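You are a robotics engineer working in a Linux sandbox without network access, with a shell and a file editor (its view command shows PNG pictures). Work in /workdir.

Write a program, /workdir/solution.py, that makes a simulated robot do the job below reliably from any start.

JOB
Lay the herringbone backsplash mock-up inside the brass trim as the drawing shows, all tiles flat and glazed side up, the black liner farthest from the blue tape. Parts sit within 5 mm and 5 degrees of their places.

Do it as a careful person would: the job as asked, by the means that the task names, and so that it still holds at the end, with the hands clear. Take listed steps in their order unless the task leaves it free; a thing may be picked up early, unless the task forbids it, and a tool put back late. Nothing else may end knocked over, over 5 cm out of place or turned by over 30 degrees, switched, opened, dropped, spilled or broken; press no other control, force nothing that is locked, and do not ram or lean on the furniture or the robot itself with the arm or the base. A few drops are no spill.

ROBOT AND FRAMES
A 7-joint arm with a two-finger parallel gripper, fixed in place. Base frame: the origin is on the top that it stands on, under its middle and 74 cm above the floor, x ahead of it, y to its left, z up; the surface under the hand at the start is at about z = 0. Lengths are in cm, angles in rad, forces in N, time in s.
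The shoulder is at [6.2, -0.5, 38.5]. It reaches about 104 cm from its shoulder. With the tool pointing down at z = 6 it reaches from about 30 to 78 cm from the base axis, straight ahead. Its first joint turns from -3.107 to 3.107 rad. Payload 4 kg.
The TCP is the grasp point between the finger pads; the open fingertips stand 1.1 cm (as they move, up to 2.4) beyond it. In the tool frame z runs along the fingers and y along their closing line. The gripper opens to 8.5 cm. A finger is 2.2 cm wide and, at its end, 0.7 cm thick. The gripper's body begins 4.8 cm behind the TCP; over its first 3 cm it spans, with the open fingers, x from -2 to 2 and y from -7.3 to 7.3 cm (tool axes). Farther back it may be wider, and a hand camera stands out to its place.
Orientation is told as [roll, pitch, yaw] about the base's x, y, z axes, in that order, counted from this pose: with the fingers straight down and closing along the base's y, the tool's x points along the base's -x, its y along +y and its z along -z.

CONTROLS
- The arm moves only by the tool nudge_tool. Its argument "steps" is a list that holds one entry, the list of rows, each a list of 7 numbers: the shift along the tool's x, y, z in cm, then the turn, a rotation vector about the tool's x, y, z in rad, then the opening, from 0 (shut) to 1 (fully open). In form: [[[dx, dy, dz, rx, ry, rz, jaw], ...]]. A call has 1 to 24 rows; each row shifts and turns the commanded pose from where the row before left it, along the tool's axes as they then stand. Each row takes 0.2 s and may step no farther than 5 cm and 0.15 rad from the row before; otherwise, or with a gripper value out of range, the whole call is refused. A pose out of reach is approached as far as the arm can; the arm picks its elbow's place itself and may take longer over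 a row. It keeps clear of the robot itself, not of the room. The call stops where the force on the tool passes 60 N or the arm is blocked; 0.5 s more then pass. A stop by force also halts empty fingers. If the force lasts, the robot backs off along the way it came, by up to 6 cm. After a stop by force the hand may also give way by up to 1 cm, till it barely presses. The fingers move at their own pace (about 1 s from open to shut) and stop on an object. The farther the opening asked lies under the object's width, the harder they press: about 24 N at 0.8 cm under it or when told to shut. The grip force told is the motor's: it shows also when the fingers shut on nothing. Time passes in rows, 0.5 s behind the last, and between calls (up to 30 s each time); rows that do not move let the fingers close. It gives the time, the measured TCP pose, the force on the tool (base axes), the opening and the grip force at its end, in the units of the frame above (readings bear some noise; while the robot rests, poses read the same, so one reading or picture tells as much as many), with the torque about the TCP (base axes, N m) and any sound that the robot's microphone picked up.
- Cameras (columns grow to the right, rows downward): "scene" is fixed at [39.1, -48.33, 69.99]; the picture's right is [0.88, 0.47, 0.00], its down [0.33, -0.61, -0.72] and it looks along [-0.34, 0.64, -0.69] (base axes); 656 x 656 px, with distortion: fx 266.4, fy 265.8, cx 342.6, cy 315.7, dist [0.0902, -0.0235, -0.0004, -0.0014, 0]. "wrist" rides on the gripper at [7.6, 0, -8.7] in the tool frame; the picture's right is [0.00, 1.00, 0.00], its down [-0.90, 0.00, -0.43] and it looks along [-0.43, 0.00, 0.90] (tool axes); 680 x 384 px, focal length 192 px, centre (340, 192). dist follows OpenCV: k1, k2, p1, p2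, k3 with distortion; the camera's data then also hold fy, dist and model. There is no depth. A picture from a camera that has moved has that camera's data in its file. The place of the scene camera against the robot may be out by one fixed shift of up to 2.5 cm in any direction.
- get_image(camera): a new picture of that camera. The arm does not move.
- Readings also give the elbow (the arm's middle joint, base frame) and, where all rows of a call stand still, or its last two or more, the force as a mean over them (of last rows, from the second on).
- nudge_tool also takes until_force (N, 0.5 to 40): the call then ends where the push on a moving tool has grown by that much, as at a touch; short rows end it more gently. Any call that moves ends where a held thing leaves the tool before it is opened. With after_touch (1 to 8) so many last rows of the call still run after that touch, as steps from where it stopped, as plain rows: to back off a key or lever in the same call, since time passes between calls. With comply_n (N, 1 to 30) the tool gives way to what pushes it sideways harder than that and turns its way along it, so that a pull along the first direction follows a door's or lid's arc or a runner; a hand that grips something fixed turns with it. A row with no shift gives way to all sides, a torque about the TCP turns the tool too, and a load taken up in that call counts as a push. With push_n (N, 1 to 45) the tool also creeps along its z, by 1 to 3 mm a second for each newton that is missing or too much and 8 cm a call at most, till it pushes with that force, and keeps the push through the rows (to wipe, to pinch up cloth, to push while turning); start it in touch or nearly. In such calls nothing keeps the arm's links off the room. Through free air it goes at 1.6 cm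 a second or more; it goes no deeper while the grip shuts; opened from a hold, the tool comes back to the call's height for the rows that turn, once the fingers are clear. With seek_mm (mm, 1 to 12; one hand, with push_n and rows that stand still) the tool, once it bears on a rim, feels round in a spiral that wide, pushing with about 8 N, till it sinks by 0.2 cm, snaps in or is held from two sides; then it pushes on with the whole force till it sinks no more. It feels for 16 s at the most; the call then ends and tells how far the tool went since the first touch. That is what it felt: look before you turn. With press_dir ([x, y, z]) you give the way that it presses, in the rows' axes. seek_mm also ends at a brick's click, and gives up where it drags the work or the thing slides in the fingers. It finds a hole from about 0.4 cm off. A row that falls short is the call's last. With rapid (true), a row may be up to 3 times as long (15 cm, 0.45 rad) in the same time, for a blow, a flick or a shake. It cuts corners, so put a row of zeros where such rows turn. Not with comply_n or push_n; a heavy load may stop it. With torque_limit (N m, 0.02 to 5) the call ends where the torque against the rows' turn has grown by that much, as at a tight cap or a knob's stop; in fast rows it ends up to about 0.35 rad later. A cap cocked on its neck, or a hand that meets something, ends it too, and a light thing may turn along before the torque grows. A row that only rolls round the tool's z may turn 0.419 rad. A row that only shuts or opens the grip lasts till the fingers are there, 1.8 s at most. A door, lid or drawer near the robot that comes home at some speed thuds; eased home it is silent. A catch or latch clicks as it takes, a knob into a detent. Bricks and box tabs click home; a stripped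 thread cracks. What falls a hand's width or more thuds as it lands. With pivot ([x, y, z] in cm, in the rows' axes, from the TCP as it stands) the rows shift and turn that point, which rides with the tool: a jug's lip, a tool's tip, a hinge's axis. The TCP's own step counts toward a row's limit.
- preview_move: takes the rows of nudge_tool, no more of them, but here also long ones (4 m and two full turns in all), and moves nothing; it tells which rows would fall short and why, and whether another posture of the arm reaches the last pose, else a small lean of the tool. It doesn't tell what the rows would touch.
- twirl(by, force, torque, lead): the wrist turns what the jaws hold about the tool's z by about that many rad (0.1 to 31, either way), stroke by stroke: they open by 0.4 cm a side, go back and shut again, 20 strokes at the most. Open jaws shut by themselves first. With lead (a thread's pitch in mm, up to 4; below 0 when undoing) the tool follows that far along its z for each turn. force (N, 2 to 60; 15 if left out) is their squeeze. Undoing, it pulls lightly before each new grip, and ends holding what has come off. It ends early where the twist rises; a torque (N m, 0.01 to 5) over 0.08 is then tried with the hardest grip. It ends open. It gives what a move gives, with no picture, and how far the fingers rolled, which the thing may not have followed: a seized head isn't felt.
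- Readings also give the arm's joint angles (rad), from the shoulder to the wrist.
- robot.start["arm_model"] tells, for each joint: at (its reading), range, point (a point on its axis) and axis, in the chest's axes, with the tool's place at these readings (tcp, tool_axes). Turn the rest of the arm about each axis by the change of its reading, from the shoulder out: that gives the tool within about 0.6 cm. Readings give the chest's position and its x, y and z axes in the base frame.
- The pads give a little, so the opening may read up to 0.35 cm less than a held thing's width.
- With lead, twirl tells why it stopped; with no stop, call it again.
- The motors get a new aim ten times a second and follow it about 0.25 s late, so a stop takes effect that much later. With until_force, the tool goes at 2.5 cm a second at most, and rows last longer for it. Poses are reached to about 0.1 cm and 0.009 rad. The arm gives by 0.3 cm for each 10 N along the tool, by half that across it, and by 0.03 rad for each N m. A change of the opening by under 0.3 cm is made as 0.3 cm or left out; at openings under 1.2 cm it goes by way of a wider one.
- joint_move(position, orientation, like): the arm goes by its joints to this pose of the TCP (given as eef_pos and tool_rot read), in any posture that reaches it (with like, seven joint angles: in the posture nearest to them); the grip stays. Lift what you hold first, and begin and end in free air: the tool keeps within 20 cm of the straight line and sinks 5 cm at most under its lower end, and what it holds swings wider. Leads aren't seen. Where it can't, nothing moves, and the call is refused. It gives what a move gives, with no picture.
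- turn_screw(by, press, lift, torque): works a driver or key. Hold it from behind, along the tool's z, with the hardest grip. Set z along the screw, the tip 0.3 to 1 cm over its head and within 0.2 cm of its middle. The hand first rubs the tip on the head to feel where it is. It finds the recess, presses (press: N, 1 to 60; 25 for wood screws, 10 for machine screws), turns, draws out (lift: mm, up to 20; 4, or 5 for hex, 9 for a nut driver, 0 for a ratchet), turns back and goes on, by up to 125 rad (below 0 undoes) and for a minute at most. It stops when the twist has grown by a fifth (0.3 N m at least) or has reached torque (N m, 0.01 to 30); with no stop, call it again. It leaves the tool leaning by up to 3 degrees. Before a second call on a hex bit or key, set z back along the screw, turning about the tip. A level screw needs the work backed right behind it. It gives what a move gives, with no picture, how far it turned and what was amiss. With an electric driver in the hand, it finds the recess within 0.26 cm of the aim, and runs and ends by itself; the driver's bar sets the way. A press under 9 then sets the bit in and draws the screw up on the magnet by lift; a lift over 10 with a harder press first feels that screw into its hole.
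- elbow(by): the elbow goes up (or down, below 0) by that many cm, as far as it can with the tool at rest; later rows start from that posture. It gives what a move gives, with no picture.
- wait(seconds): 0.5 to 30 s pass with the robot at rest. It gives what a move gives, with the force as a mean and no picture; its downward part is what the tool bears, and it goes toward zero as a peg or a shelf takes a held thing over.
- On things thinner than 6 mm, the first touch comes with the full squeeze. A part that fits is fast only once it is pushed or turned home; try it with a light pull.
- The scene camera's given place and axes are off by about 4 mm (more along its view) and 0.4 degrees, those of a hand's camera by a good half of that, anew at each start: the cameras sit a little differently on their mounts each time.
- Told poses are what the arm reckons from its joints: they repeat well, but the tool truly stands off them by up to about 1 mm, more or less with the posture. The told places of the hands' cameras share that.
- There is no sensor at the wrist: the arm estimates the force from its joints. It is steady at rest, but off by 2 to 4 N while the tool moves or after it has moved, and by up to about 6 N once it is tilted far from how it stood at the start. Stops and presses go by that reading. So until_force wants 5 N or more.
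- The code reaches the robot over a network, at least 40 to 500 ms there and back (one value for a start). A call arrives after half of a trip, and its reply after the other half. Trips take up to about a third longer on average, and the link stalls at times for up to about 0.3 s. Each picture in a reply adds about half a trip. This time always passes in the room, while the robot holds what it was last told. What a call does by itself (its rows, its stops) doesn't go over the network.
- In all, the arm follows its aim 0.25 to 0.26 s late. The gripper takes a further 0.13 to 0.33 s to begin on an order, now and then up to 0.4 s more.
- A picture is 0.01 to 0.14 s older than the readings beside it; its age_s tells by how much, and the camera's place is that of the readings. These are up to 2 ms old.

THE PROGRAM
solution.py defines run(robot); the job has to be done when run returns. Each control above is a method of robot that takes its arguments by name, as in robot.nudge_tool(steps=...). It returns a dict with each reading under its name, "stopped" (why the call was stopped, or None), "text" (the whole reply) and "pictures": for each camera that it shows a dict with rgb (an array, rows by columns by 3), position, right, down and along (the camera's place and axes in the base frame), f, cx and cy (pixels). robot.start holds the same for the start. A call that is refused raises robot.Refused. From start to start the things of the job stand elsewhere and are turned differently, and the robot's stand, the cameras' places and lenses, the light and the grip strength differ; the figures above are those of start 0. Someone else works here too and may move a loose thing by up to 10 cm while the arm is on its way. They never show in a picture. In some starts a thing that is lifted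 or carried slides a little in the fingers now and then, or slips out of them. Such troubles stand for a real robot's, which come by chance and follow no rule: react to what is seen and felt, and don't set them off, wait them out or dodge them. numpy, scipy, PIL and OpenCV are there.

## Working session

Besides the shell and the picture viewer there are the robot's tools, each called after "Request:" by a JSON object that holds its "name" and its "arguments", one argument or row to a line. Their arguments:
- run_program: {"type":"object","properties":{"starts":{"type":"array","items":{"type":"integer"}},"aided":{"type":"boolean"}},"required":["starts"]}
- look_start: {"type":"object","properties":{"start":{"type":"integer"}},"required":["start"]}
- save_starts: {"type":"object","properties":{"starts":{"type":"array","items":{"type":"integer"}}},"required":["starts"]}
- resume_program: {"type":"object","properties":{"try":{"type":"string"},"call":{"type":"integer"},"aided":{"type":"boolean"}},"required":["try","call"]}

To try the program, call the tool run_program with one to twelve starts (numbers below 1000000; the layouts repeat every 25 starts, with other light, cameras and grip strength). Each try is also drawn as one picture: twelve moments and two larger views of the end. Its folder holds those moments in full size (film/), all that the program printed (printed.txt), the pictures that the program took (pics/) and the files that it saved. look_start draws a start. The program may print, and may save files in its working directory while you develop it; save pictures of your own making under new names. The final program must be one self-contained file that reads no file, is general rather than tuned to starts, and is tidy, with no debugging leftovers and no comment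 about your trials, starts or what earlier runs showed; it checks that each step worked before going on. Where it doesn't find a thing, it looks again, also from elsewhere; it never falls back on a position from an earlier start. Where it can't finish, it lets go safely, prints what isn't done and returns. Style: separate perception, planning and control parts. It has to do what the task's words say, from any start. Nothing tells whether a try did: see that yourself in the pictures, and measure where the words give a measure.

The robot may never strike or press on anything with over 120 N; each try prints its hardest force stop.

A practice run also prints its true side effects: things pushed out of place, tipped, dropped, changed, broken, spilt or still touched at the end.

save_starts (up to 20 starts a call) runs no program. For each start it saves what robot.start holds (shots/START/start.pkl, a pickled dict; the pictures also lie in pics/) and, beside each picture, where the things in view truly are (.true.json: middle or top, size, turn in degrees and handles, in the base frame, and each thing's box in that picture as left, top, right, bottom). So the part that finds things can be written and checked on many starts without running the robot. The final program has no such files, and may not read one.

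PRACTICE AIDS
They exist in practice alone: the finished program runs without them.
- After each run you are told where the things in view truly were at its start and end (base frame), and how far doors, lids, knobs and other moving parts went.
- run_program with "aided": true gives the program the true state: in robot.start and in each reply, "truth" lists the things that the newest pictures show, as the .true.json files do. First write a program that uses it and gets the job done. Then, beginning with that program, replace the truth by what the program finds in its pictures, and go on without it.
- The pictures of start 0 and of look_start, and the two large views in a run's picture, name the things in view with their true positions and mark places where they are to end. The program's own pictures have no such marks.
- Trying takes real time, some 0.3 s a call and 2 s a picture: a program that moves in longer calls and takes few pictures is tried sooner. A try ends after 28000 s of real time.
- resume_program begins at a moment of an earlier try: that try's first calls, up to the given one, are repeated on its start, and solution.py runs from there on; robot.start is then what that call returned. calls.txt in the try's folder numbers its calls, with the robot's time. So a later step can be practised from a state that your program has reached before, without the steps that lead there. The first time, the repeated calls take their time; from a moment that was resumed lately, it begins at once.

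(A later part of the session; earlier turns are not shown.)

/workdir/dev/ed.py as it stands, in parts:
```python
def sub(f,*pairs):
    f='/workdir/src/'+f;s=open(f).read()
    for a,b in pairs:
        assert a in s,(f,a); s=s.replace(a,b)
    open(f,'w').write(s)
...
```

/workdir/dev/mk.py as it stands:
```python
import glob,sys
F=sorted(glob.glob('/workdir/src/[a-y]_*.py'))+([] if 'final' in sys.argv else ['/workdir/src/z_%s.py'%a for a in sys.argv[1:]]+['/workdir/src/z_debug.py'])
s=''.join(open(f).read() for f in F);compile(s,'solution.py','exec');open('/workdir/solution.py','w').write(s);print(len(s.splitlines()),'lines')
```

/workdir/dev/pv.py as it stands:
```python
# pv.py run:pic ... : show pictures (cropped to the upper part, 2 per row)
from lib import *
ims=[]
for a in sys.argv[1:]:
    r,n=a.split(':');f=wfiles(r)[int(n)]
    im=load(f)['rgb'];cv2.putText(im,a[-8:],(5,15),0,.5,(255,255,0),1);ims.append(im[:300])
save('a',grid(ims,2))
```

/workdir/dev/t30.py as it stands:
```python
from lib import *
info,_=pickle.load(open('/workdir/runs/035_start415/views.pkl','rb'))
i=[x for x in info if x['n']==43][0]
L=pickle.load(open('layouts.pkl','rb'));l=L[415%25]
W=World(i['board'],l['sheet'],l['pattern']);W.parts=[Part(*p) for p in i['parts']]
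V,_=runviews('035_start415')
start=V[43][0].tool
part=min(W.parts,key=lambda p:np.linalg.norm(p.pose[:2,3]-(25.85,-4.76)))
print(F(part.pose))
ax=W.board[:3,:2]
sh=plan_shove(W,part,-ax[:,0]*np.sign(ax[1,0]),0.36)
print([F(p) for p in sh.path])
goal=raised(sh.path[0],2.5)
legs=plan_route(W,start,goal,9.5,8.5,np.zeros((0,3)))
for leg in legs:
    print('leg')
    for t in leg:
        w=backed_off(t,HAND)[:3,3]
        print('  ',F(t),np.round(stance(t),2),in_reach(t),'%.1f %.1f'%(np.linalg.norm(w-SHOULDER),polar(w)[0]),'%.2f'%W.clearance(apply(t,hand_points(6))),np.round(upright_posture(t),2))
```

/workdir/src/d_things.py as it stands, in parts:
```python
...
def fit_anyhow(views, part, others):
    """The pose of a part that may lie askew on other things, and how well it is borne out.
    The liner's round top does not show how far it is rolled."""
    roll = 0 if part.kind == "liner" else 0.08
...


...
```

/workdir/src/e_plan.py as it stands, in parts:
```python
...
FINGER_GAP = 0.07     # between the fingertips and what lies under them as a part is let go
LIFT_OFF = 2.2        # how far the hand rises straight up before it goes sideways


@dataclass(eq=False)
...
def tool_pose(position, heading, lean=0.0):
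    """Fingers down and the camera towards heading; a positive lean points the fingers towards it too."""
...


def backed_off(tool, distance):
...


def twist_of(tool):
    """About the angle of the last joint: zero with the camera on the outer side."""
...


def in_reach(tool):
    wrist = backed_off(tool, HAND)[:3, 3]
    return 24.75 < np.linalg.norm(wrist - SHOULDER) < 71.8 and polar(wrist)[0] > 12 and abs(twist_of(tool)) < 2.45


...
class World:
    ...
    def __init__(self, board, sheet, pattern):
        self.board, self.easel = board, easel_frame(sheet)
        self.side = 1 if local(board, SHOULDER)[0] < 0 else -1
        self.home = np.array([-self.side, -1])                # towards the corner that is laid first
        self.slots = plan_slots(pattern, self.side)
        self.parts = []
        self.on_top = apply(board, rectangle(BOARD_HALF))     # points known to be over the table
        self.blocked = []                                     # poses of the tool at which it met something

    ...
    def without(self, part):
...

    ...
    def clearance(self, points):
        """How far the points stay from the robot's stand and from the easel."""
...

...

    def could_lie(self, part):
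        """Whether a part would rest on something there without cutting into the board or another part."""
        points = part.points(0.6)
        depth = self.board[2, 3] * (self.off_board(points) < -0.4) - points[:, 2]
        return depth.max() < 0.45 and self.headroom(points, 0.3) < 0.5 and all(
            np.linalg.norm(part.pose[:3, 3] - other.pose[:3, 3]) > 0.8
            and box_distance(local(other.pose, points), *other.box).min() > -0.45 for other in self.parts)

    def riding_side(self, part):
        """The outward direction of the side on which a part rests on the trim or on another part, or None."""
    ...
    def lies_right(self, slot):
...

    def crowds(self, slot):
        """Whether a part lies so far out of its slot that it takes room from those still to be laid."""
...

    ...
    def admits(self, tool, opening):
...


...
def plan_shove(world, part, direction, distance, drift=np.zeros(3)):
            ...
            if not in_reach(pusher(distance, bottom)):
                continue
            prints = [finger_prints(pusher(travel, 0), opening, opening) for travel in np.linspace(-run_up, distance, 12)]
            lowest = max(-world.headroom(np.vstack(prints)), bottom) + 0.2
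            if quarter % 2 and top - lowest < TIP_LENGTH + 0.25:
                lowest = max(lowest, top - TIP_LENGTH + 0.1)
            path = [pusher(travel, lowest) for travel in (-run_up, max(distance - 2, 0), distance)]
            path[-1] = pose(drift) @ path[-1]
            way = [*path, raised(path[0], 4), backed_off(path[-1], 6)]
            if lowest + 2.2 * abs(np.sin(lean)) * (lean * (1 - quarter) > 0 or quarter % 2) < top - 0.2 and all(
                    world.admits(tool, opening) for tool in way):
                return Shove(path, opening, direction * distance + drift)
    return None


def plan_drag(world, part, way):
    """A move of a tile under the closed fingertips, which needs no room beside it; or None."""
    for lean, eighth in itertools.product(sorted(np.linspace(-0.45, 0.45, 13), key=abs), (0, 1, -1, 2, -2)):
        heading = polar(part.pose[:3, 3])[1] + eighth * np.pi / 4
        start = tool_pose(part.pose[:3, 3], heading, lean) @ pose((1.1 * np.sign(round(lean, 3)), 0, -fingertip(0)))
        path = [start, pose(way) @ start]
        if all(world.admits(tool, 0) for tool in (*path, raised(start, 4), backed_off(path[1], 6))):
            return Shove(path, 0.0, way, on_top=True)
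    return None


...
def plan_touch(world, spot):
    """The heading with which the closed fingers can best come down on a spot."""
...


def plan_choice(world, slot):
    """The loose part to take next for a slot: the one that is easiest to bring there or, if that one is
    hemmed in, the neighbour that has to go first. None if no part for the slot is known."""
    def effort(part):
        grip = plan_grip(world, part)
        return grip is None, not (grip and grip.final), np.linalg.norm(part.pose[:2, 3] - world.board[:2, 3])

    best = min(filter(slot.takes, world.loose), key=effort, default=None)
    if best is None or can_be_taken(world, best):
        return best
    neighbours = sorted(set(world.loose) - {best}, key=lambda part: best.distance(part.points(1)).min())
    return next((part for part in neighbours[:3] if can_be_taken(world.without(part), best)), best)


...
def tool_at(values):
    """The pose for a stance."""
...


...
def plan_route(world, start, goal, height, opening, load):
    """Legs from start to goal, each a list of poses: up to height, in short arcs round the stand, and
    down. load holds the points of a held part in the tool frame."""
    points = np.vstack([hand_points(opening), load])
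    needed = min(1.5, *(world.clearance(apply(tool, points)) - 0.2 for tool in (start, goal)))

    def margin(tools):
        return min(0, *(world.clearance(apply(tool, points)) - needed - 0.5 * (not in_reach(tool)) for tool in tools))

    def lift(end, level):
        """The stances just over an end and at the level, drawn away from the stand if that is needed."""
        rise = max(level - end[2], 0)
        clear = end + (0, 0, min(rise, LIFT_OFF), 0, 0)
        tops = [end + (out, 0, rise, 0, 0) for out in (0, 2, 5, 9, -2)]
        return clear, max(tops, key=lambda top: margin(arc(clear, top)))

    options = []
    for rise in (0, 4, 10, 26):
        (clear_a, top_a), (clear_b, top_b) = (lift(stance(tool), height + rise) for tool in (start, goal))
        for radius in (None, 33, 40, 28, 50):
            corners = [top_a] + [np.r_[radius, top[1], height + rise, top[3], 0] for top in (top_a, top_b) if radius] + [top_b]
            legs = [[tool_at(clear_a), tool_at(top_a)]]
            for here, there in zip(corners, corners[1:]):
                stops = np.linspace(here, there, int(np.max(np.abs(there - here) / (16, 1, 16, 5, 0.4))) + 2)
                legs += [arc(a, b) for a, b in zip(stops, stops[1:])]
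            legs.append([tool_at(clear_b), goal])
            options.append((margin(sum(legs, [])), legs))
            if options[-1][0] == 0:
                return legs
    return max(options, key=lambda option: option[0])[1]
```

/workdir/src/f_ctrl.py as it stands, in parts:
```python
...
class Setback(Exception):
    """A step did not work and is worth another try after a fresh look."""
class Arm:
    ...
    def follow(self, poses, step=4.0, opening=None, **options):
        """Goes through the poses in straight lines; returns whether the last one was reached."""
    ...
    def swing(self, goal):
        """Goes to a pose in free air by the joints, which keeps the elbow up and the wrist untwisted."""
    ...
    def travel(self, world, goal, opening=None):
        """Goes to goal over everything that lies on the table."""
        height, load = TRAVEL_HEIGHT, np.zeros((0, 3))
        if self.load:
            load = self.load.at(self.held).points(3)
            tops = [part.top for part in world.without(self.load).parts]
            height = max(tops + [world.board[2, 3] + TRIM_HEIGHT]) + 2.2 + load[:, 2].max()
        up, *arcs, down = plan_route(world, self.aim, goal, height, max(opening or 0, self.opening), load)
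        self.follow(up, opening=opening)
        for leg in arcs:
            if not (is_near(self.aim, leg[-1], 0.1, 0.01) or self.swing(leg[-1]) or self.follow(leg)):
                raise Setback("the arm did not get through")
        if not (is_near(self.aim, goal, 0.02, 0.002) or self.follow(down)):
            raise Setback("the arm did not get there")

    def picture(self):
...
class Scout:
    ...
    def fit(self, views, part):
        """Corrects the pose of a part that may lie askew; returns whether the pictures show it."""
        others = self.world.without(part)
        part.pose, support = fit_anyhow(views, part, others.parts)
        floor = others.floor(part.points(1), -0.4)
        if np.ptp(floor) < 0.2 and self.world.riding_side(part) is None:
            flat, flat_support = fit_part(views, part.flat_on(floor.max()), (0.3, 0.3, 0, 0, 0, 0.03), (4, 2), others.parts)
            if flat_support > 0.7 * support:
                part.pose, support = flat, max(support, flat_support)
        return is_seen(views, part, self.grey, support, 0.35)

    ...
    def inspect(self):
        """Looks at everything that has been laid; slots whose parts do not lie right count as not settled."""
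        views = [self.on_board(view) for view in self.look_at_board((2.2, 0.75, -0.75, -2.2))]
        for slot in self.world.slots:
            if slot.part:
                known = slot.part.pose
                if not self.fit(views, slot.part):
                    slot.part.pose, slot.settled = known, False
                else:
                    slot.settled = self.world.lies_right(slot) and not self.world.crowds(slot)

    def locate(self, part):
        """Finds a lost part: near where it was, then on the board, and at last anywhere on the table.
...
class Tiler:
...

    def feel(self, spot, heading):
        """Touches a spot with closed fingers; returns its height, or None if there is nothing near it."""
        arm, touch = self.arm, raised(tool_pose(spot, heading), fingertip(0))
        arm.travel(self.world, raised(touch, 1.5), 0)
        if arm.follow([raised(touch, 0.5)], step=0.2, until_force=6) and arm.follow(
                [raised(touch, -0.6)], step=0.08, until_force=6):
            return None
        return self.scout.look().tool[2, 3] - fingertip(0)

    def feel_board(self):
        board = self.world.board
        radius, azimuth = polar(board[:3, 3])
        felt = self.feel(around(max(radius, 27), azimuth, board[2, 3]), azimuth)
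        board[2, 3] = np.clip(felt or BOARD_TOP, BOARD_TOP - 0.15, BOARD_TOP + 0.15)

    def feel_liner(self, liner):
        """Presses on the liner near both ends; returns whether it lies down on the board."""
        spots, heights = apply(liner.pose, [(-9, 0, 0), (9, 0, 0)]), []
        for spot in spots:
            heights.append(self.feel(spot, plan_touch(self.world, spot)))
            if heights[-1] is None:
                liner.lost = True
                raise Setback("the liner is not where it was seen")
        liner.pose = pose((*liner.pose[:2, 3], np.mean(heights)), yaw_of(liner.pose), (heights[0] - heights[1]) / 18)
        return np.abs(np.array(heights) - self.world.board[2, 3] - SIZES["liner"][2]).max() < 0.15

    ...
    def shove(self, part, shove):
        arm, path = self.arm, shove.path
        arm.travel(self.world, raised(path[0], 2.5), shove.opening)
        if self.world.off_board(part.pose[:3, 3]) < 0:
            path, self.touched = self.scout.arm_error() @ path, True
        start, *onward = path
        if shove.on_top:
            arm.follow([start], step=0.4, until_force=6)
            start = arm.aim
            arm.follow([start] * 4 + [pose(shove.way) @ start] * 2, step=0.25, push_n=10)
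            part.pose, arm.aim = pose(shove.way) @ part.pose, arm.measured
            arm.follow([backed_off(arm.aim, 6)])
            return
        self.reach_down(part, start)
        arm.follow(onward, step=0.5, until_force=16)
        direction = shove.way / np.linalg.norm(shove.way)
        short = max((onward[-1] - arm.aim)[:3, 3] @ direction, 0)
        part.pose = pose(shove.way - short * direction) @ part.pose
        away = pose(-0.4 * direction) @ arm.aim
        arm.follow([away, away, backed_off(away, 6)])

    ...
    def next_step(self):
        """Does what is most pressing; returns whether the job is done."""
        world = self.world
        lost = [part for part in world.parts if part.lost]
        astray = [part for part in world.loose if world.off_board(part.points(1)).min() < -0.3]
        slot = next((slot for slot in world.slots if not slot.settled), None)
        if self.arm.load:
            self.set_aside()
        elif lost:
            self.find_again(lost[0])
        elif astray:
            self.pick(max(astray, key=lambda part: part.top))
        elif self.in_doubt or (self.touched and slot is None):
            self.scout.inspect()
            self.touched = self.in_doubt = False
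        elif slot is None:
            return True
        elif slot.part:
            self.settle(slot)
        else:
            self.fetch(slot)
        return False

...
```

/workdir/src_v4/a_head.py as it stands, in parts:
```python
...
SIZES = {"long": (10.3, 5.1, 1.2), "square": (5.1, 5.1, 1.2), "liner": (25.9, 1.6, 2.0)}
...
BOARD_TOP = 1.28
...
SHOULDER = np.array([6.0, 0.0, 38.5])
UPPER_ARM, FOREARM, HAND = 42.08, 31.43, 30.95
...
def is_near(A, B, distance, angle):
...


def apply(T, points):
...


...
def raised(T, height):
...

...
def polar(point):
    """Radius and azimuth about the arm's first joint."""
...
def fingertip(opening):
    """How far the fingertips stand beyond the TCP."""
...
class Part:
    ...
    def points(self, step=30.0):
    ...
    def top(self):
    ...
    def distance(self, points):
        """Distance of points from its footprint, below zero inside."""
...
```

```bash
cd /workdir; n=$(grep -n "#437 joint" runs/035_start324/log.txt | cut -d: -f1); echo $n; sed -n "$n,$((n+150))p" runs/035_start324/log.txt | grep -v "^  #.*nudge\|^  #.*joint\|=register" | cut -c1-170 | head -110
```

```text
911
!lay Setback('a part slipped out of the fingers')
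!fetch Setback('a part slipped out of the fingers')
>find_again white-long<37.47 13.64 5.99|-0.2 -0.2 -1.7>
>locate white-long<37.47 13.64 5.99|-0.2 -0.2 -1.7>
  #440 pic 125
  #443 pic 126
   fit <0.32 0.09 0.54|-4.6 0.5 1.8> 0.73
   fit <0.32 0.09 0.02|-5.2 0.6 1.8> 0.79
   fit <0.18 0.11 -0.46|-3.8 0.7 1.8> 0.74
   fit <0.32 -0.03 1.17|-7.8 0.4 1.7> 0.73
   fit <0.46 -0.08 1.47|-1.8 1.5 1.9> 0.55
   fit <-0.03 0.22 0.77|-0.2 -1.2 0.3> 0.07
   fit <0.43 0.07 0.10|1.1 -7.1 -1.9> 0.09
   fit <-0.07 -0.52 -0.07|-2.1 0.4 -1.0> 0.08
   fit <-0.19 -0.60 0.37|1.0 -0.9 -0.5> 0.10
   fit <-0.26 0.09 0.32|-2.9 -6.3 2.3> 0.25
   fit <0.30 0.69 1.52|-3.9 1.0 3.6> 0.57
   fit <0.30 0.69 0.51|-3.8 1.2 3.5> 0.73
   fit <0.01 0.09 0.19|-9.4 -0.0 0.1> 0.98
=located True white-long<37.80 14.44 3.25|-14.6 0.6 1.9>
>inspect
>look_at_board (2.20, 0.75, -0.75, -2.20)
  #446 pic 127
  #449 pic 128
  #452 pic 129
  #455 pic 130
   fit <-0.01 0.01 -0.03|-2.4 -1.9 0.2> 1.00
   fit <0.01 -0.01 0.00|0.0 0.0 -0.1> 0.97
   fit <0.01 0.01 0.05|-0.2 0.3 -0.2> 1.00
   fit <-0.01 -0.02 0.00|0.0 0.0 0.1> 1.00
   fit <-0.01 0.00 0.02|0.7 -0.0 -0.0> 1.00
   fit <-0.00 -0.00 0.00|0.0 0.0 0.0> 1.00
   fit <-0.00 -0.00 0.03|-0.5 -0.1 -0.0> 0.95
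   fit <-0.00 0.01 0.00|0.0 0.0 0.0> 0.95
   fit <-0.02 0.02 0.14|-0.6 -0.0 -0.1> 0.96
   fit <0.03 0.02 0.00|0.0 0.0 -0.2> 0.76
   fit <0.03 0.09 -0.01|-1.3 -0.2 -0.3> 1.00
   fit <0.01 -0.01 0.00|0.0 0.0 -0.0> 1.00
   fit <-0.01 0.12 -0.03|0.9 -0.4 0.6> 0.63
   fit <-0.17 0.02 0.04|0.3 -0.9 0.9> 1.00
   fit <0.01 -0.01 0.00|0.0 0.0 -0.2> 1.00
   fit <0.01 0.02 0.04|-0.3 -0.6 -0.1> 0.21
   fit <0.01 0.02 -0.03|-1.9 0.1 -0.1> 0.90
=inspected 0.05,-0.17 0.05,-0.09 0.02,-0.12 0.00,-0.15 -0.15,-0.01 -0.16,-0.04! -0.05,-0.04 0.02,0.11 -0.03,0.02! 0.71,1.58!
>settle slot green-long<-2.55 -3.42 1.20|0.0 0.0 0.0>
>measure green-long<28.46 12.76 2.48|0.0 0.0 89.0>
  #458 pic 131
  #461 pic 132
   fit <-0.07 0.00 0.09|-0.8 0.4 0.2> 1.00
   fit <0.00 0.02 0.00|0.0 0.0 -0.2> 1.00
=measured <-2.64 -3.50 1.20|0.0 0.0 179.2>
>push_home slot green-long<-2.55 -3.42 1.20|0.0 0.0 0.0>
>settle slot white-square<0.03 6.88 1.20|0.0 0.0 0.0>
>measure white-square<38.82 10.03 2.48|0.0 0.0 -0.3>
  #464 pic 133
  #467 pic 134
   fit <0.01 -0.03 0.03|-1.4 0.6 -0.4> 0.22
!measure Setback('a part is not where it was put')
!settle Setback('a part is not where it was put')
>find_again white-square<38.83 10.00 2.51|-1.4 0.6 -0.7>
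>locate white-square<38.83 10.00 2.51|-1.4 0.6 -0.7>
  #470 pic 135
  #473 pic 136
   fit <0.23 -0.02 0.62|0.1 -1.7 -2.6> 0.27
   fit <-0.00 0.10 0.06|2.0 0.5 -2.5> 0.26
   fit <0.02 0.37 0.04|0.7 0.5 0.7> 0.17
   fit <0.03 0.29 -0.18|3.2 7.3 -2.1> 0.29
   fit <-0.48 -0.53 0.11|0.8 0.5 -0.2> 0.16
   fit <-0.14 -0.45 0.07|-0.2 -0.0 -0.4> 0.06
   fit <0.00 0.10 -0.02|-0.0 -0.0 -0.1> 0.00
   fit <0.00 0.00 0.00|0.0 0.0 0.0> 0.00
   fit <0.00 0.00 0.00|0.0 0.0 0.0> 0.00
   fit <-0.29 0.54 0.27|0.3 -1.3 0.3> 0.08
   fit <0.16 -0.27 -0.19|-0.6 -0.2 0.3> 0.11
   fit <-0.01 0.03 0.03|1.0 0.2 0.3> 0.21
  #476 pic 137
  #479 pic 138
   fit <-0.72 -0.02 -0.04|-0.0 0.4 -0.2> 0.10
   fit <0.54 -0.26 -0.01|-0.1 -0.5 -0.4> 0.06
   fit <0.35 -0.60 0.11|0.1 -0.0 -0.4> 0.07
   fit <0.21 -0.54 0.33|2.5 0.6 0.8> 0.08
   fit <0.51 -0.17 0.51|-3.7 -0.1 -2.6> 0.15
   fit <0.00 0.00 0.00|0.0 0.0 0.0> 0.00
   fit <-0.03 -0.56 0.25|1.7 -0.2 0.0> 0.07
   fit <0.05 -0.01 0.01|0.0 -0.0 -0.0> 0.03
   fit <0.00 0.78 0.05|0.9 0.2 -0.2> 0.07
   fit <-0.54 -0.00 0.09|0.4 -0.5 0.3> 0.04
   fit <0.05 -0.03 0.82|0.8 -1.9 0.2> 0.20
   fit <-0.07 0.03 0.03|-0.3 -0.4 0.2> 0.21
  #482 pic 139
  #485 pic 140
   fit <0.46 -0.47 0.39|-1.0 0.4 1.1> 0.09
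   fit <0.17 0.13 0.01|0.1 -0.0 -0.2> 0.04
   fit <-0.22 0.41 0.63|-0.5 -0.1 -2.6> 0.20
   fit <-0.38 0.22 1.01|-2.4 -0.1 -0.2> 0.21
   fit <-0.51 -0.46 -0.66|-2.3 -0.8 1.7> 0.35
   fit <0.36 0.09 0.40|-0.2 0.6 0.4> 0.07
   fit <0.33 -0.35 0.12|-0.6 0.1 0.7> 0.09
   fit <-0.07 0.42 0.18|-0.1 -0.4 -2.8> 0.21
   fit <0.21 0.42 -0.26|0.4 0.6 -0.4> 0.30
   fit <0.21 0.27 -0.25|0.4 0.6 -0.4> 0.30
   fit <0.03 0.30 0.05|-0.1 -0.0 -0.1> 0.03
   fit <-0.02 0.21 -0.02|0.1 -0.0 -0.2> 0.05
>look_from_above
>go_to_station <22.42 28.62 38.00|0.0 0.0 60.2>
  #488 pic 141
>go_to_station <28.39 39.03 38.00|0.0 -20.1 60.2>
```

```bash
cd /workdir/dev; python3 pv.py 035_start324:127 035_start324:128 035_start324:133 035_start324:134 && echo ok
```

```text
ok
```

View /workdir/view/a.png

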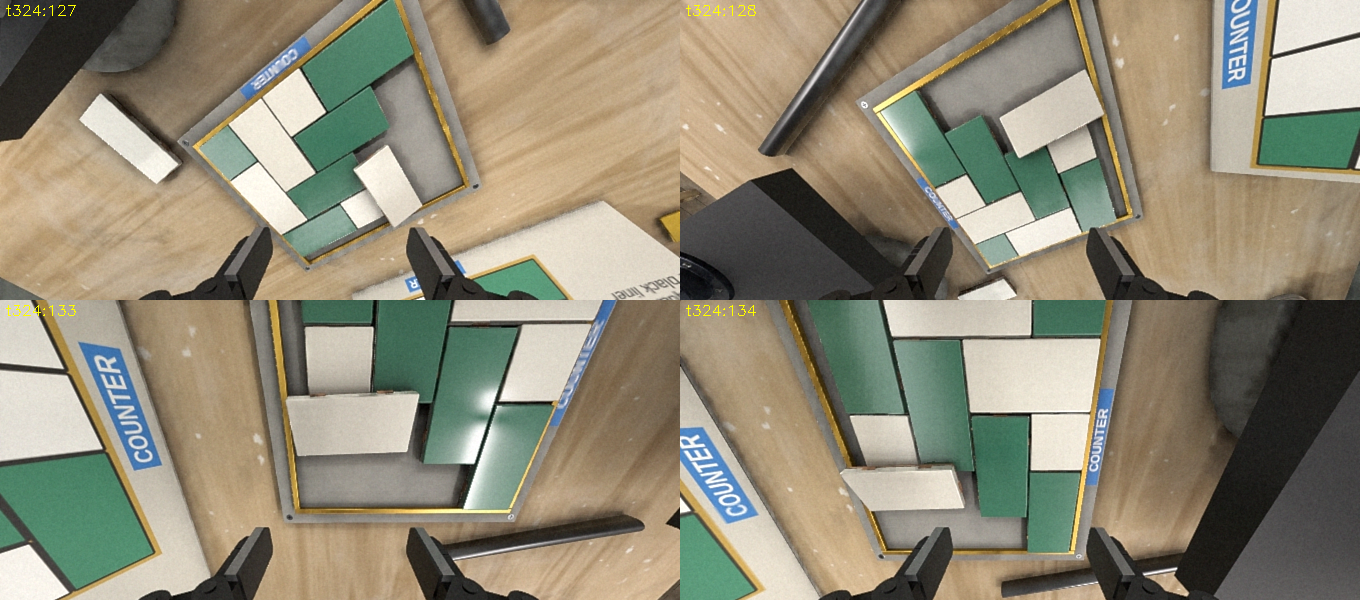

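```bash
cd /workdir; n=$(grep -n "FAULT" runs/035_start403/log.txt | cut -d: -f1); sed -n "$n,\$p" runs/035_start403/log.txt | grep -v "^  #.*joint\|=register" | cut -c1-150 | awk '!/   fit/ || c++<12' | head -90; ls runs/035_start403
```

```text
FAULT ride [0.0, 0.35, 0.0]
  #588 nudge t932 2 [34.03, 40.63, 7.94] F [1.0, -0.0, -2.0] o 1.65 j 0.0 -0.0 0.6 -1.0  
  #590 nudge t940 2 [42.72, 22.53, 6.64] F [-1.0, 0.0, -2.0] o 1.65 j 0.0 -0.0 0.4 1.1  
  #591 nudge t942 5 [42.7, 22.51, 5.2] F [-1.0, 1.0, -2.0] o 1.65 j -0.0 -0.0 0.3 1.1  
>let_go
  #592 nudge t944 1 [42.71, 22.52, 5.24] F [-0.0, 1.0, -1.0] o 2.49 j -0.0 -0.0 0.3 1.1  
  #593 nudge t945 2 [42.71, 22.5, 11.23] F [-1.0, -0.0, -2.0] o 2.49 j -0.0 -0.0 0.5 1.0  
>settle slot black-liner<0.00 10.32 2.00|0.0 0.0 0.0>
>measure black-liner<42.41 20.02 3.25|0.0 0.0 90.0>
  #594 nudge t947 2 [42.66, 22.49, 11.18] F [-1.0, -0.0, -1.0] o 8.53 j -0.0 -0.0 0.5 1.0  
  #596 pic 168
  #597 nudge t954 2 [41.43, 20.01, 11.46] F [-1.0, -3.0, -1.0] o 8.53 j 0.0 -0.0 0.4 -0.5  
  #599 pic 169
   fit <0.19 -0.29 0.21|-0.0 0.8 -0.1> 0.64
   fit <0.04 0.04 0.00|0.0 0.0 -0.1> 0.28
=measured <-0.19 10.61 2.21|-0.0 0.8 179.9>
>seat slot black-liner<0.00 10.32 2.00|0.0 0.0 0.0>
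>feel_liner black-liner<42.70 20.21 3.46|-0.0 0.8 89.9>
>feel [42.68, 11.21, 3.59] 0.30
  #600 nudge t959 2 [32.41, 26.99, 11.48] F [-1.0, -2.0, -2.0] o 0.00 j 0.0 -0.0 0.4 -0.8  
  #602 nudge t963 2 [42.67, 11.22, 7.49] F [0.0, 1.0, -2.0] o 0.00 j -0.0 0.0 0.3 -0.0  
  #603 nudge t965 6 [42.67, 11.21, 6.44] F [0.0, 1.0, -2.0] o 0.00 j -0.0 0.0 0.3 -0.0  
  #604 nudge t969 14 [42.65, 11.22, 5.84] F [0.0, 0.0, -2.0] o 0.00 j -0.0 0.0 0.3 -0.0 STOP stopped in row 13: the force on the tool changed by as mu
  #605 pic 170
>feel [42.72, 29.21, 3.33] 0.67
  #606 nudge t970 2 [42.7, 11.28, 9.54] F [-2.0, -2.0, -3.0] o 0.00 j -0.0 0.0 0.3 -0.0  
  #608 nudge t974 2 [42.69, 29.26, 7.19] F [-1.0, -0.0, -2.0] o 0.00 j -0.0 0.0 0.5 -0.0  
  #609 nudge t976 6 [42.76, 29.2, 6.17] F [-1.0, 1.0, -2.0] o 0.00 j -0.0 0.0 0.5 -0.0  
  #610 nudge t978 14 [42.73, 29.22, 5.83] F [-0.0, 1.0, -1.0] o 0.00 j -0.0 0.0 0.5 -0.0 STOP stopped in row 9: the force on the tool changed by as mu
  #611 pic 171
>shove black-liner<42.70 20.21 3.42|0.0 -0.0 89.9> [-0.49, 0.0, 0.0] to <44.02 20.21 4.08|0.0 -8.6 -0.0> o6.0
  #612 nudge t980 2 [42.7, 29.16, 9.47] F [-0.0, -0.0, -1.0] o 6.03 j -0.0 0.0 0.5 -0.0  
  #614 nudge t984 2 [45.0, 20.19, 6.55] F [-1.0, -1.0, -1.0] o 6.03 j 0.1 0.0 0.2 -0.6  
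>arm_error
  #615 pic 172
>reach_down black-liner<42.70 20.21 3.42|0.0 -0.0 89.9> <44.82 20.19 4.08|0.0 -8.6 -0.1>
  #616 nudge t986 1 [44.79, 20.15, 4.09] F [-2.0, 0.0, -1.0] o 6.03 j 0.1 0.0 0.1 -0.6  
  #617 nudge t988 3 [44.09, 20.2, 4.1] F [4.0, 0.0, -3.0] o 6.03 j 0.1 0.0 0.1 -0.6  
  #618 nudge t990 4 [43.29, 20.14, 10.02] F [-2.0, -1.0, -2.0] o 6.03 j 0.1 0.0 0.2 -0.6  
>measure black-liner<42.21 20.21 3.42|0.0 -0.0 89.9>
  #619 nudge t992 2 [43.3, 20.19, 9.98] F [-2.0, -1.0, -1.0] o 8.53 j 0.1 0.0 0.2 -0.6  
  #621 pic 173
  #622 nudge t995 2 [38.19, 20.24, 11.51] F [1.0, -0.0, -1.0] o 8.53 j 0.0 -0.0 0.4 -0.5  
  #624 pic 174
   fit <0.32 -0.28 -0.08|-0.0 3.3 -0.3> 0.55
   fit <-0.26 -0.03 0.00|0.0 0.0 0.3> 0.28
=measured <-0.50 10.40 2.09|-0.0 3.3 179.5>
>feel_liner black-liner<42.48 20.52 3.34|-0.0 3.3 89.5>
>feel [42.41, 11.54, 3.86] 0.31
  #625 nudge t999 2 [32.24, 27.25, 11.47] F [-2.0, -1.0, -2.0] o 0.00 j 0.0 -0.0 0.4 -0.8  
  #627 nudge t1004 2 [42.46, 11.55, 7.73] F [-0.0, -0.0, -0.0] o 0.00 j -0.0 0.0 0.3 -0.0  
  #628 nudge t1006 6 [42.43, 11.54, 6.76] F [-0.0, 0.0, 0.0] o 0.00 j -0.0 0.0 0.3 -0.0  
  #629 nudge t1009 14 [42.45, 11.53, 5.84] F [-1.0, -0.0, 4.0] o 0.00 j -0.0 0.0 0.2 -0.0  
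!feel_liner Setback('the liner is not where it was seen')
!seat Setback('the liner is not where it was seen')
!settle Setback('the liner is not where it was seen')
>find_again black-liner<42.48 20.52 3.34|-0.0 3.3 89.5>
>locate black-liner<42.48 20.52 3.34|-0.0 3.3 89.5>
  #630 nudge t1011 2 [42.41, 11.53, 9.49] F [-1.0, -1.0, -1.0] o 8.15 j -0.0 0.0 0.3 -0.0  
  #632 pic 175
  #633 nudge t1015 2 [41.5, 20.54, 16.47] F [-1.0, -0.0, -2.0] o 8.47 j 0.0 -0.0 0.6 -0.5  
  #635 pic 176
   fit <0.38 0.35 -0.65|-0.0 0.4 -0.2> 0.17
   fit <0.29 -0.03 0.46|-0.0 0.2 -0.1> 0.48
   fit <0.00 -0.20 0.97|-0.0 0.3 -0.1> 0.26
   fit <-0.20 0.35 -0.04|-0.0 0.5 -0.2> 0.17
   fit <-0.30 -0.17 1.09|-0.0 -0.5 0.1> 0.13
   fit <0.36 0.35 -0.05|-0.0 0.4 -0.2> 0.20
   fit <-0.52 -0.02 -0.07|0.0 -3.8 -0.5> 0.20
   fit <0.06 0.20 0.56|-0.0 0.5 -0.2> 0.18
=located True black-liner<42.42 20.03 3.25|0.0 0.0 89.5>
>inspect
>look_at_board (2.20, 0.75, -0.75, -2.20)
  #636 nudge t1028 2 [32.43, 13.61, 16.51] F [1.0, 1.0, -2.0] o 8.47 j 0.0 -0.0 0.4 -0.5  
  #638 pic 177
  #639 nudge t1039 2 [32.09, 20.02, 16.99] F [-0.0, -2.0, -1.0] o 8.47 j -0.0 0.0 0.5 2.2  
  #641 pic 178
  #642 nudge t1045 2 [32.08, 20.01, 16.98] F [-2.0, -2.0, -1.0] o 8.47 j 0.0 -0.0 0.5 0.8  
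  #644 pic 179
  #645 nudge t1052 2 [32.12, 20.04, 17.02] F [-1.0, -2.0, -2.0] o 8.47 j 0.0 0.0 0.5 -0.7  
  #647 pic 180
=inspected 0.08,-0.19 0.14,-0.13 0.05,-0.12 0.01,-0.14 -0.05,-0.11 -0.02,-0.12 0.10,-0.08 0.13,-0.07 0.09,-0.07 0.05,-0.08 -0.08,-0.07 -0.09,-0.00 -0.
>leave
  #648 nudge t1060 3 [32.06, 20.04, 25.07] F [-1.0, -0.0, -2.0] o 8.47 j 0.1 -0.0 0.8 -2.2  
cpu 71.44
calls.txt
film
film.png
log.txt
pics
printed.txt
solution.py
views.pkl
world.pkl
```

```bash
cd /workdir/dev; cat > e40.py <<'E'
from ed import *
sub('../src/e_plan.py',
('''def in_reach(tool):
    wrist = backed_off(tool, HAND)[:3, 3]
    return 24.75 < np.linalg.norm(wrist - SHOULDER) < 71.8 and polar(wrist)[0] > 12 and abs(twist_of(tool)) < 2.45
''','''def reach_left(tool):
    """How far a pose lies inside the arm's range, below zero outside it."""
    wrist = backed_off(tool, HAND)[:3, 3]
    span = np.linalg.norm(wrist - SHOULDER)
    return min(span - 24.75, 71.8 - span, polar(wrist)[0] - 12, 10 * (2.45 - abs(twist_of(tool))))


def in_reach(tool):
    return reach_left(tool) > 0
'''),
('''        return min(0, *(world.clearance(apply(tool, points)) - needed - 0.5 * (not in_reach(tool)) for tool in tools))
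''','''        return min(0, *(min(world.clearance(apply(tool, points)) - needed, 0.3 * reach_left(tool)) for tool in tools))
'''),
('''        for radius in (None, 33, 40, 28, 50):
            corners = [top_a] + [np.r_[radius, top[1], height + rise, top[3], 0] for top in (top_a, top_b) if radius] + [top_b]
            legs = [[tool_at(clear_a), tool_at(top_a)]]
''','''        for radius, leaning in [(None, 0), *itertools.product((33, 40, 28, 50), (0, 1))]:
            detour = [np.r_[radius, top[1], height + rise, top[3], leaning * top[4]] for top in (top_a, top_b)]
            corners = [top_a, *(detour if radius else []), top_b]
            legs = [[tool_at(clear_a), tool_at(top_a)]]
'''),
('''            way = [*path, raised(path[0], 4), backed_off(path[-1], 6)]
''','''            way = [*path, raised(path[0], HOVER), raised(path[0], 4), backed_off(path[-1], 6)]
'''),
('''        if all(world.admits(tool, 0) for tool in (*path, raised(start, 4), backed_off(path[1], 6))):
''','''        if all(world.admits(tool, 0) for tool in (*path, raised(start, HOVER), backed_off(path[1], 6))):
'''),
('''LIFT_OFF = 2.2        # how far the hand rises straight up before it goes sideways
''','''LIFT_OFF = 2.2        # how far the hand rises straight up before it goes sideways
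HOVER = 2.5           # the height from which the fingers come down for a shove
'''),
('''self.blocked = []                                     # poses of the tool at which it met something''',
 '''self.blocked = []                                     # poses of the tool that it failed to get to'''),
('''    def could_lie(self, part):''','''    def covering(self, part):
        """The parts that stand out over a part so near it that they may hide its edges."""
        return [other for other in self.without(part).parts if other.kind != "liner"
                and other.top > part.top + 0.4 and part.distance(other.points(1)).min() < 1]

    def could_lie(self, part):'''),
)
sub('../src/f_ctrl.py',
('''        for leg in arcs:
            if not (is_near(self.aim, leg[-1], 0.1, 0.01) or self.swing(leg[-1]) or self.follow(leg)):
                raise Setback("the arm did not get through")
        if not (is_near(self.aim, goal, 0.02, 0.002) or self.follow(down)):
            raise Setback("the arm did not get there")
''','''        through = all(is_near(self.aim, leg[-1], 0.1, 0.01) or self.swing(leg[-1]) or self.follow(leg) for leg in arcs)
        if not (through and (is_near(self.aim, goal, 0.02, 0.002) or self.follow(down))):
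            world.blocked.append(goal)
            raise Setback("the arm did not get through")
'''),
('''        others = self.world.without(part)
        part.pose, support = fit_anyhow(views, part, others.parts)
''','''        others, views = self.world.without(part), [view.without(self.world.covering(part)) for view in views]
        part.pose, support = fit_anyhow(views, part, others.parts)
'''),
('''        """Looks at everything that has been laid; slots whose parts do not lie right count as not settled."""
''','''        """Looks at everything that has been laid; slots whose parts do not lie right count as not settled.
        The liner only counts as settled once it has been felt."""
'''),
('''                else:
                    slot.settled = self.world.lies_right(slot) and not self.world.crowds(slot)
''','''                elif slot.settled or slot.part.kind != "liner":
                    slot.settled = self.world.lies_right(slot) and not self.world.crowds(slot)
'''),
('''    def feel(self, spot, heading):
        """Touches a spot with closed fingers; returns its height, or None if there is nothing near it."""
        arm, touch = self.arm, raised(tool_pose(spot, heading), fingertip(0))
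        arm.travel(self.world, raised(touch, 1.5), 0)
        if arm.follow([raised(touch, 0.5)], step=0.2, until_force=6) and arm.follow(
                [raised(touch, -0.6)], step=0.08, until_force=6):
            return None
''','''    def feel(self, spot, heading, lowest):
        """Touches a spot with closed fingers; returns its height, or None if there is nothing down to lowest."""
        arm, touch = self.arm, raised(tool_pose(spot, heading), fingertip(0))
        arm.travel(self.world, raised(touch, 1.5), 0)
        if all(arm.follow([raised(touch, height)], step=step, until_force=6)
               for height, step in ((0.5, 0.2), (lowest - spot[2], 0.08))):
            return None
'''),
('''board[2, 3]), azimuth)
''','''board[2, 3]), azimuth, BOARD_TOP - 0.6)
'''),
('''        spots, heights = apply(liner.pose, [(-9, 0, 0), (9, 0, 0)]), []
        for spot in spots:
            heights.append(self.feel(spot, plan_touch(self.world, spot)))
''','''        level, heights = self.world.board[2, 3] + SIZES["liner"][2], []
        for spot in apply(liner.pose, [(-9, 0, 0), (9, 0, 0)]):
            spot[2] = max(spot[2], level)
            heights.append(self.feel(spot, plan_touch(self.world, spot), level - 0.6))
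'''),
('''np.abs(np.array(heights) - self.world.board[2, 3] - SIZES["liner"][2]).max() < 0.15''','''np.abs(np.array(heights) - level).max() < 0.15'''),
('''raised(path[0], 2.5), shove.opening)''','''raised(path[0], HOVER), shove.opening)'''),
('''        slot = next((slot for slot in world.slots if not slot.settled), None)
''','''        slot = plan_turn(world)
'''),
)
sub('../src/e_plan.py',
('''def plan_choice(world, slot):''','''def plan_turn(world):
    """The slot to work on, or None: the first that is not settled, unless a part rides on its neighbours."""
    def rides(slot):
        return bool(slot.part) and world.riding_side(slot.part) is not None

    return max((slot for slot in world.slots if not slot.settled), key=rides, default=None)


def plan_choice(world, slot):'''))
E
python3 e40.py && python3 t30.py | cut -c1-110 | awk 'NR%3==0'; cat ed.py
```

```text
leg
leg
   <30.56 -22.04 9.50|0.0 0.0 -0.0> [33.   -0.73  9.5   0.73  0.  ] True 33.1 33.0 15.31 [-0.73  0.68  0.    2
   <33.03 -18.94 9.50|0.0 0.0 16.3> [33.   -0.61  9.5   0.9   0.  ] True 33.1 33.0 15.43 [-0.61  0.68  0.    2
   <35.99 -13.78 9.50|0.0 0.0 40.9> [33.   -0.43  9.5   1.14  0.  ] True 33.1 33.0 13.52 [-0.43  0.68  0.    2
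   <37.97 -8.17 9.50|0.0 0.0 65.5> [33.   -0.25  9.5   1.39  0.  ] True 33.1 33.0 12.38 [-0.25  0.68  0.    2.
   <38.92 -2.30 9.50|0.0 0.0 90.0> [33.   -0.07  9.5   1.64  0.  ] True 33.1 33.0 11.89 [-0.07  0.68  0.    2.
   <35.68 -2.07 9.50|0.0 -6.4 90.0> [29.75 -0.07  9.5   1.64  0.11] True 30.2 30.2 14.65 [-0.18  0.67  0.    2
leg
   <27.58 -1.51 9.50|0.0 -22.6 90.0> [21.64 -0.07  9.5   1.64  0.39] True 25.4 25.4 9.22 [-0.55  0.75  0.    2
   <25.97 -1.39 8.36|0.0 -25.8 90.0> [20.01 -0.07  8.36  1.64  0.45] True 25.0 24.9 7.25 [-0.64  0.82  0.    2
def sub(f,*pairs):
    f='/workdir/src/'+f;s=open(f).read()
    for a,b in pairs:
        assert a in s,(f,a); s=s.replace(a,b)
    open(f,'w').write(s)
def cut(f,a,b,new):
    f='/workdir/src/'+f;s=open(f).read();i=s.index(a);j=s.index(b,i) if b else len(s);open(f,'w').write(s[:i]+new+s[j:])
```

```bash
cd /workdir/dev; cat > e41.py <<'E'
from ed import *
sub('e_plan.py',
('''    needed = min(1.5, *(world.clearance(apply(tool, points)) - 0.2 for tool in (start, goal)))

    def margin(tools):
        return min(0, *(min(world.clearance(apply(tool, points)) - needed, 0.3 * reach_left(tool)) for tool in tools))
''','''
    def room(tool):
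        return np.array([world.clearance(apply(tool, points)), 0.3 * reach_left(tool)])

    needed = np.min([(1.5, 0), room(start) - (0.2, 0.02), room(goal) - (0.2, 0.02)], 0)

    def margin(tools):
        return min(0, np.min([room(tool) - needed for tool in tools]))
'''))
E
python3 e41.py && python3 t30.py | cut -c1-110 | awk 'NR%5==0'; cd ..; python3 dev/mk.py
```

```text
   <24.93 -16.99 11.56|0.0 0.2 -0.0> [25.44 -0.73 11.56  0.73 -0.  ] True 25.8 25.5 10.88 [-0.73  0.57  0.    
leg
   <35.99 -13.78 9.50|0.0 0.0 40.9> [33.   -0.43  9.5   1.14  0.  ] True 33.1 33.0 13.52 [-0.43  0.68  0.    2
   <38.72 -4.27 9.50|0.0 0.0 81.8> [33.   -0.13  9.5   1.56  0.  ] True 33.1 33.0 11.94 [-0.13  0.68  0.    2.
   <34.06 -1.96 9.50|0.0 -9.7 90.0> [28.13 -0.07  9.5   1.64  0.17] True 29.0 29.0 15.61 [-0.25  0.68  0.    2
   <27.58 -1.51 9.50|0.0 -22.6 90.0> [21.64 -0.07  9.5   1.64  0.39] True 25.4 25.4 9.22 [-0.55  0.75  0.    2
1824 lines
```

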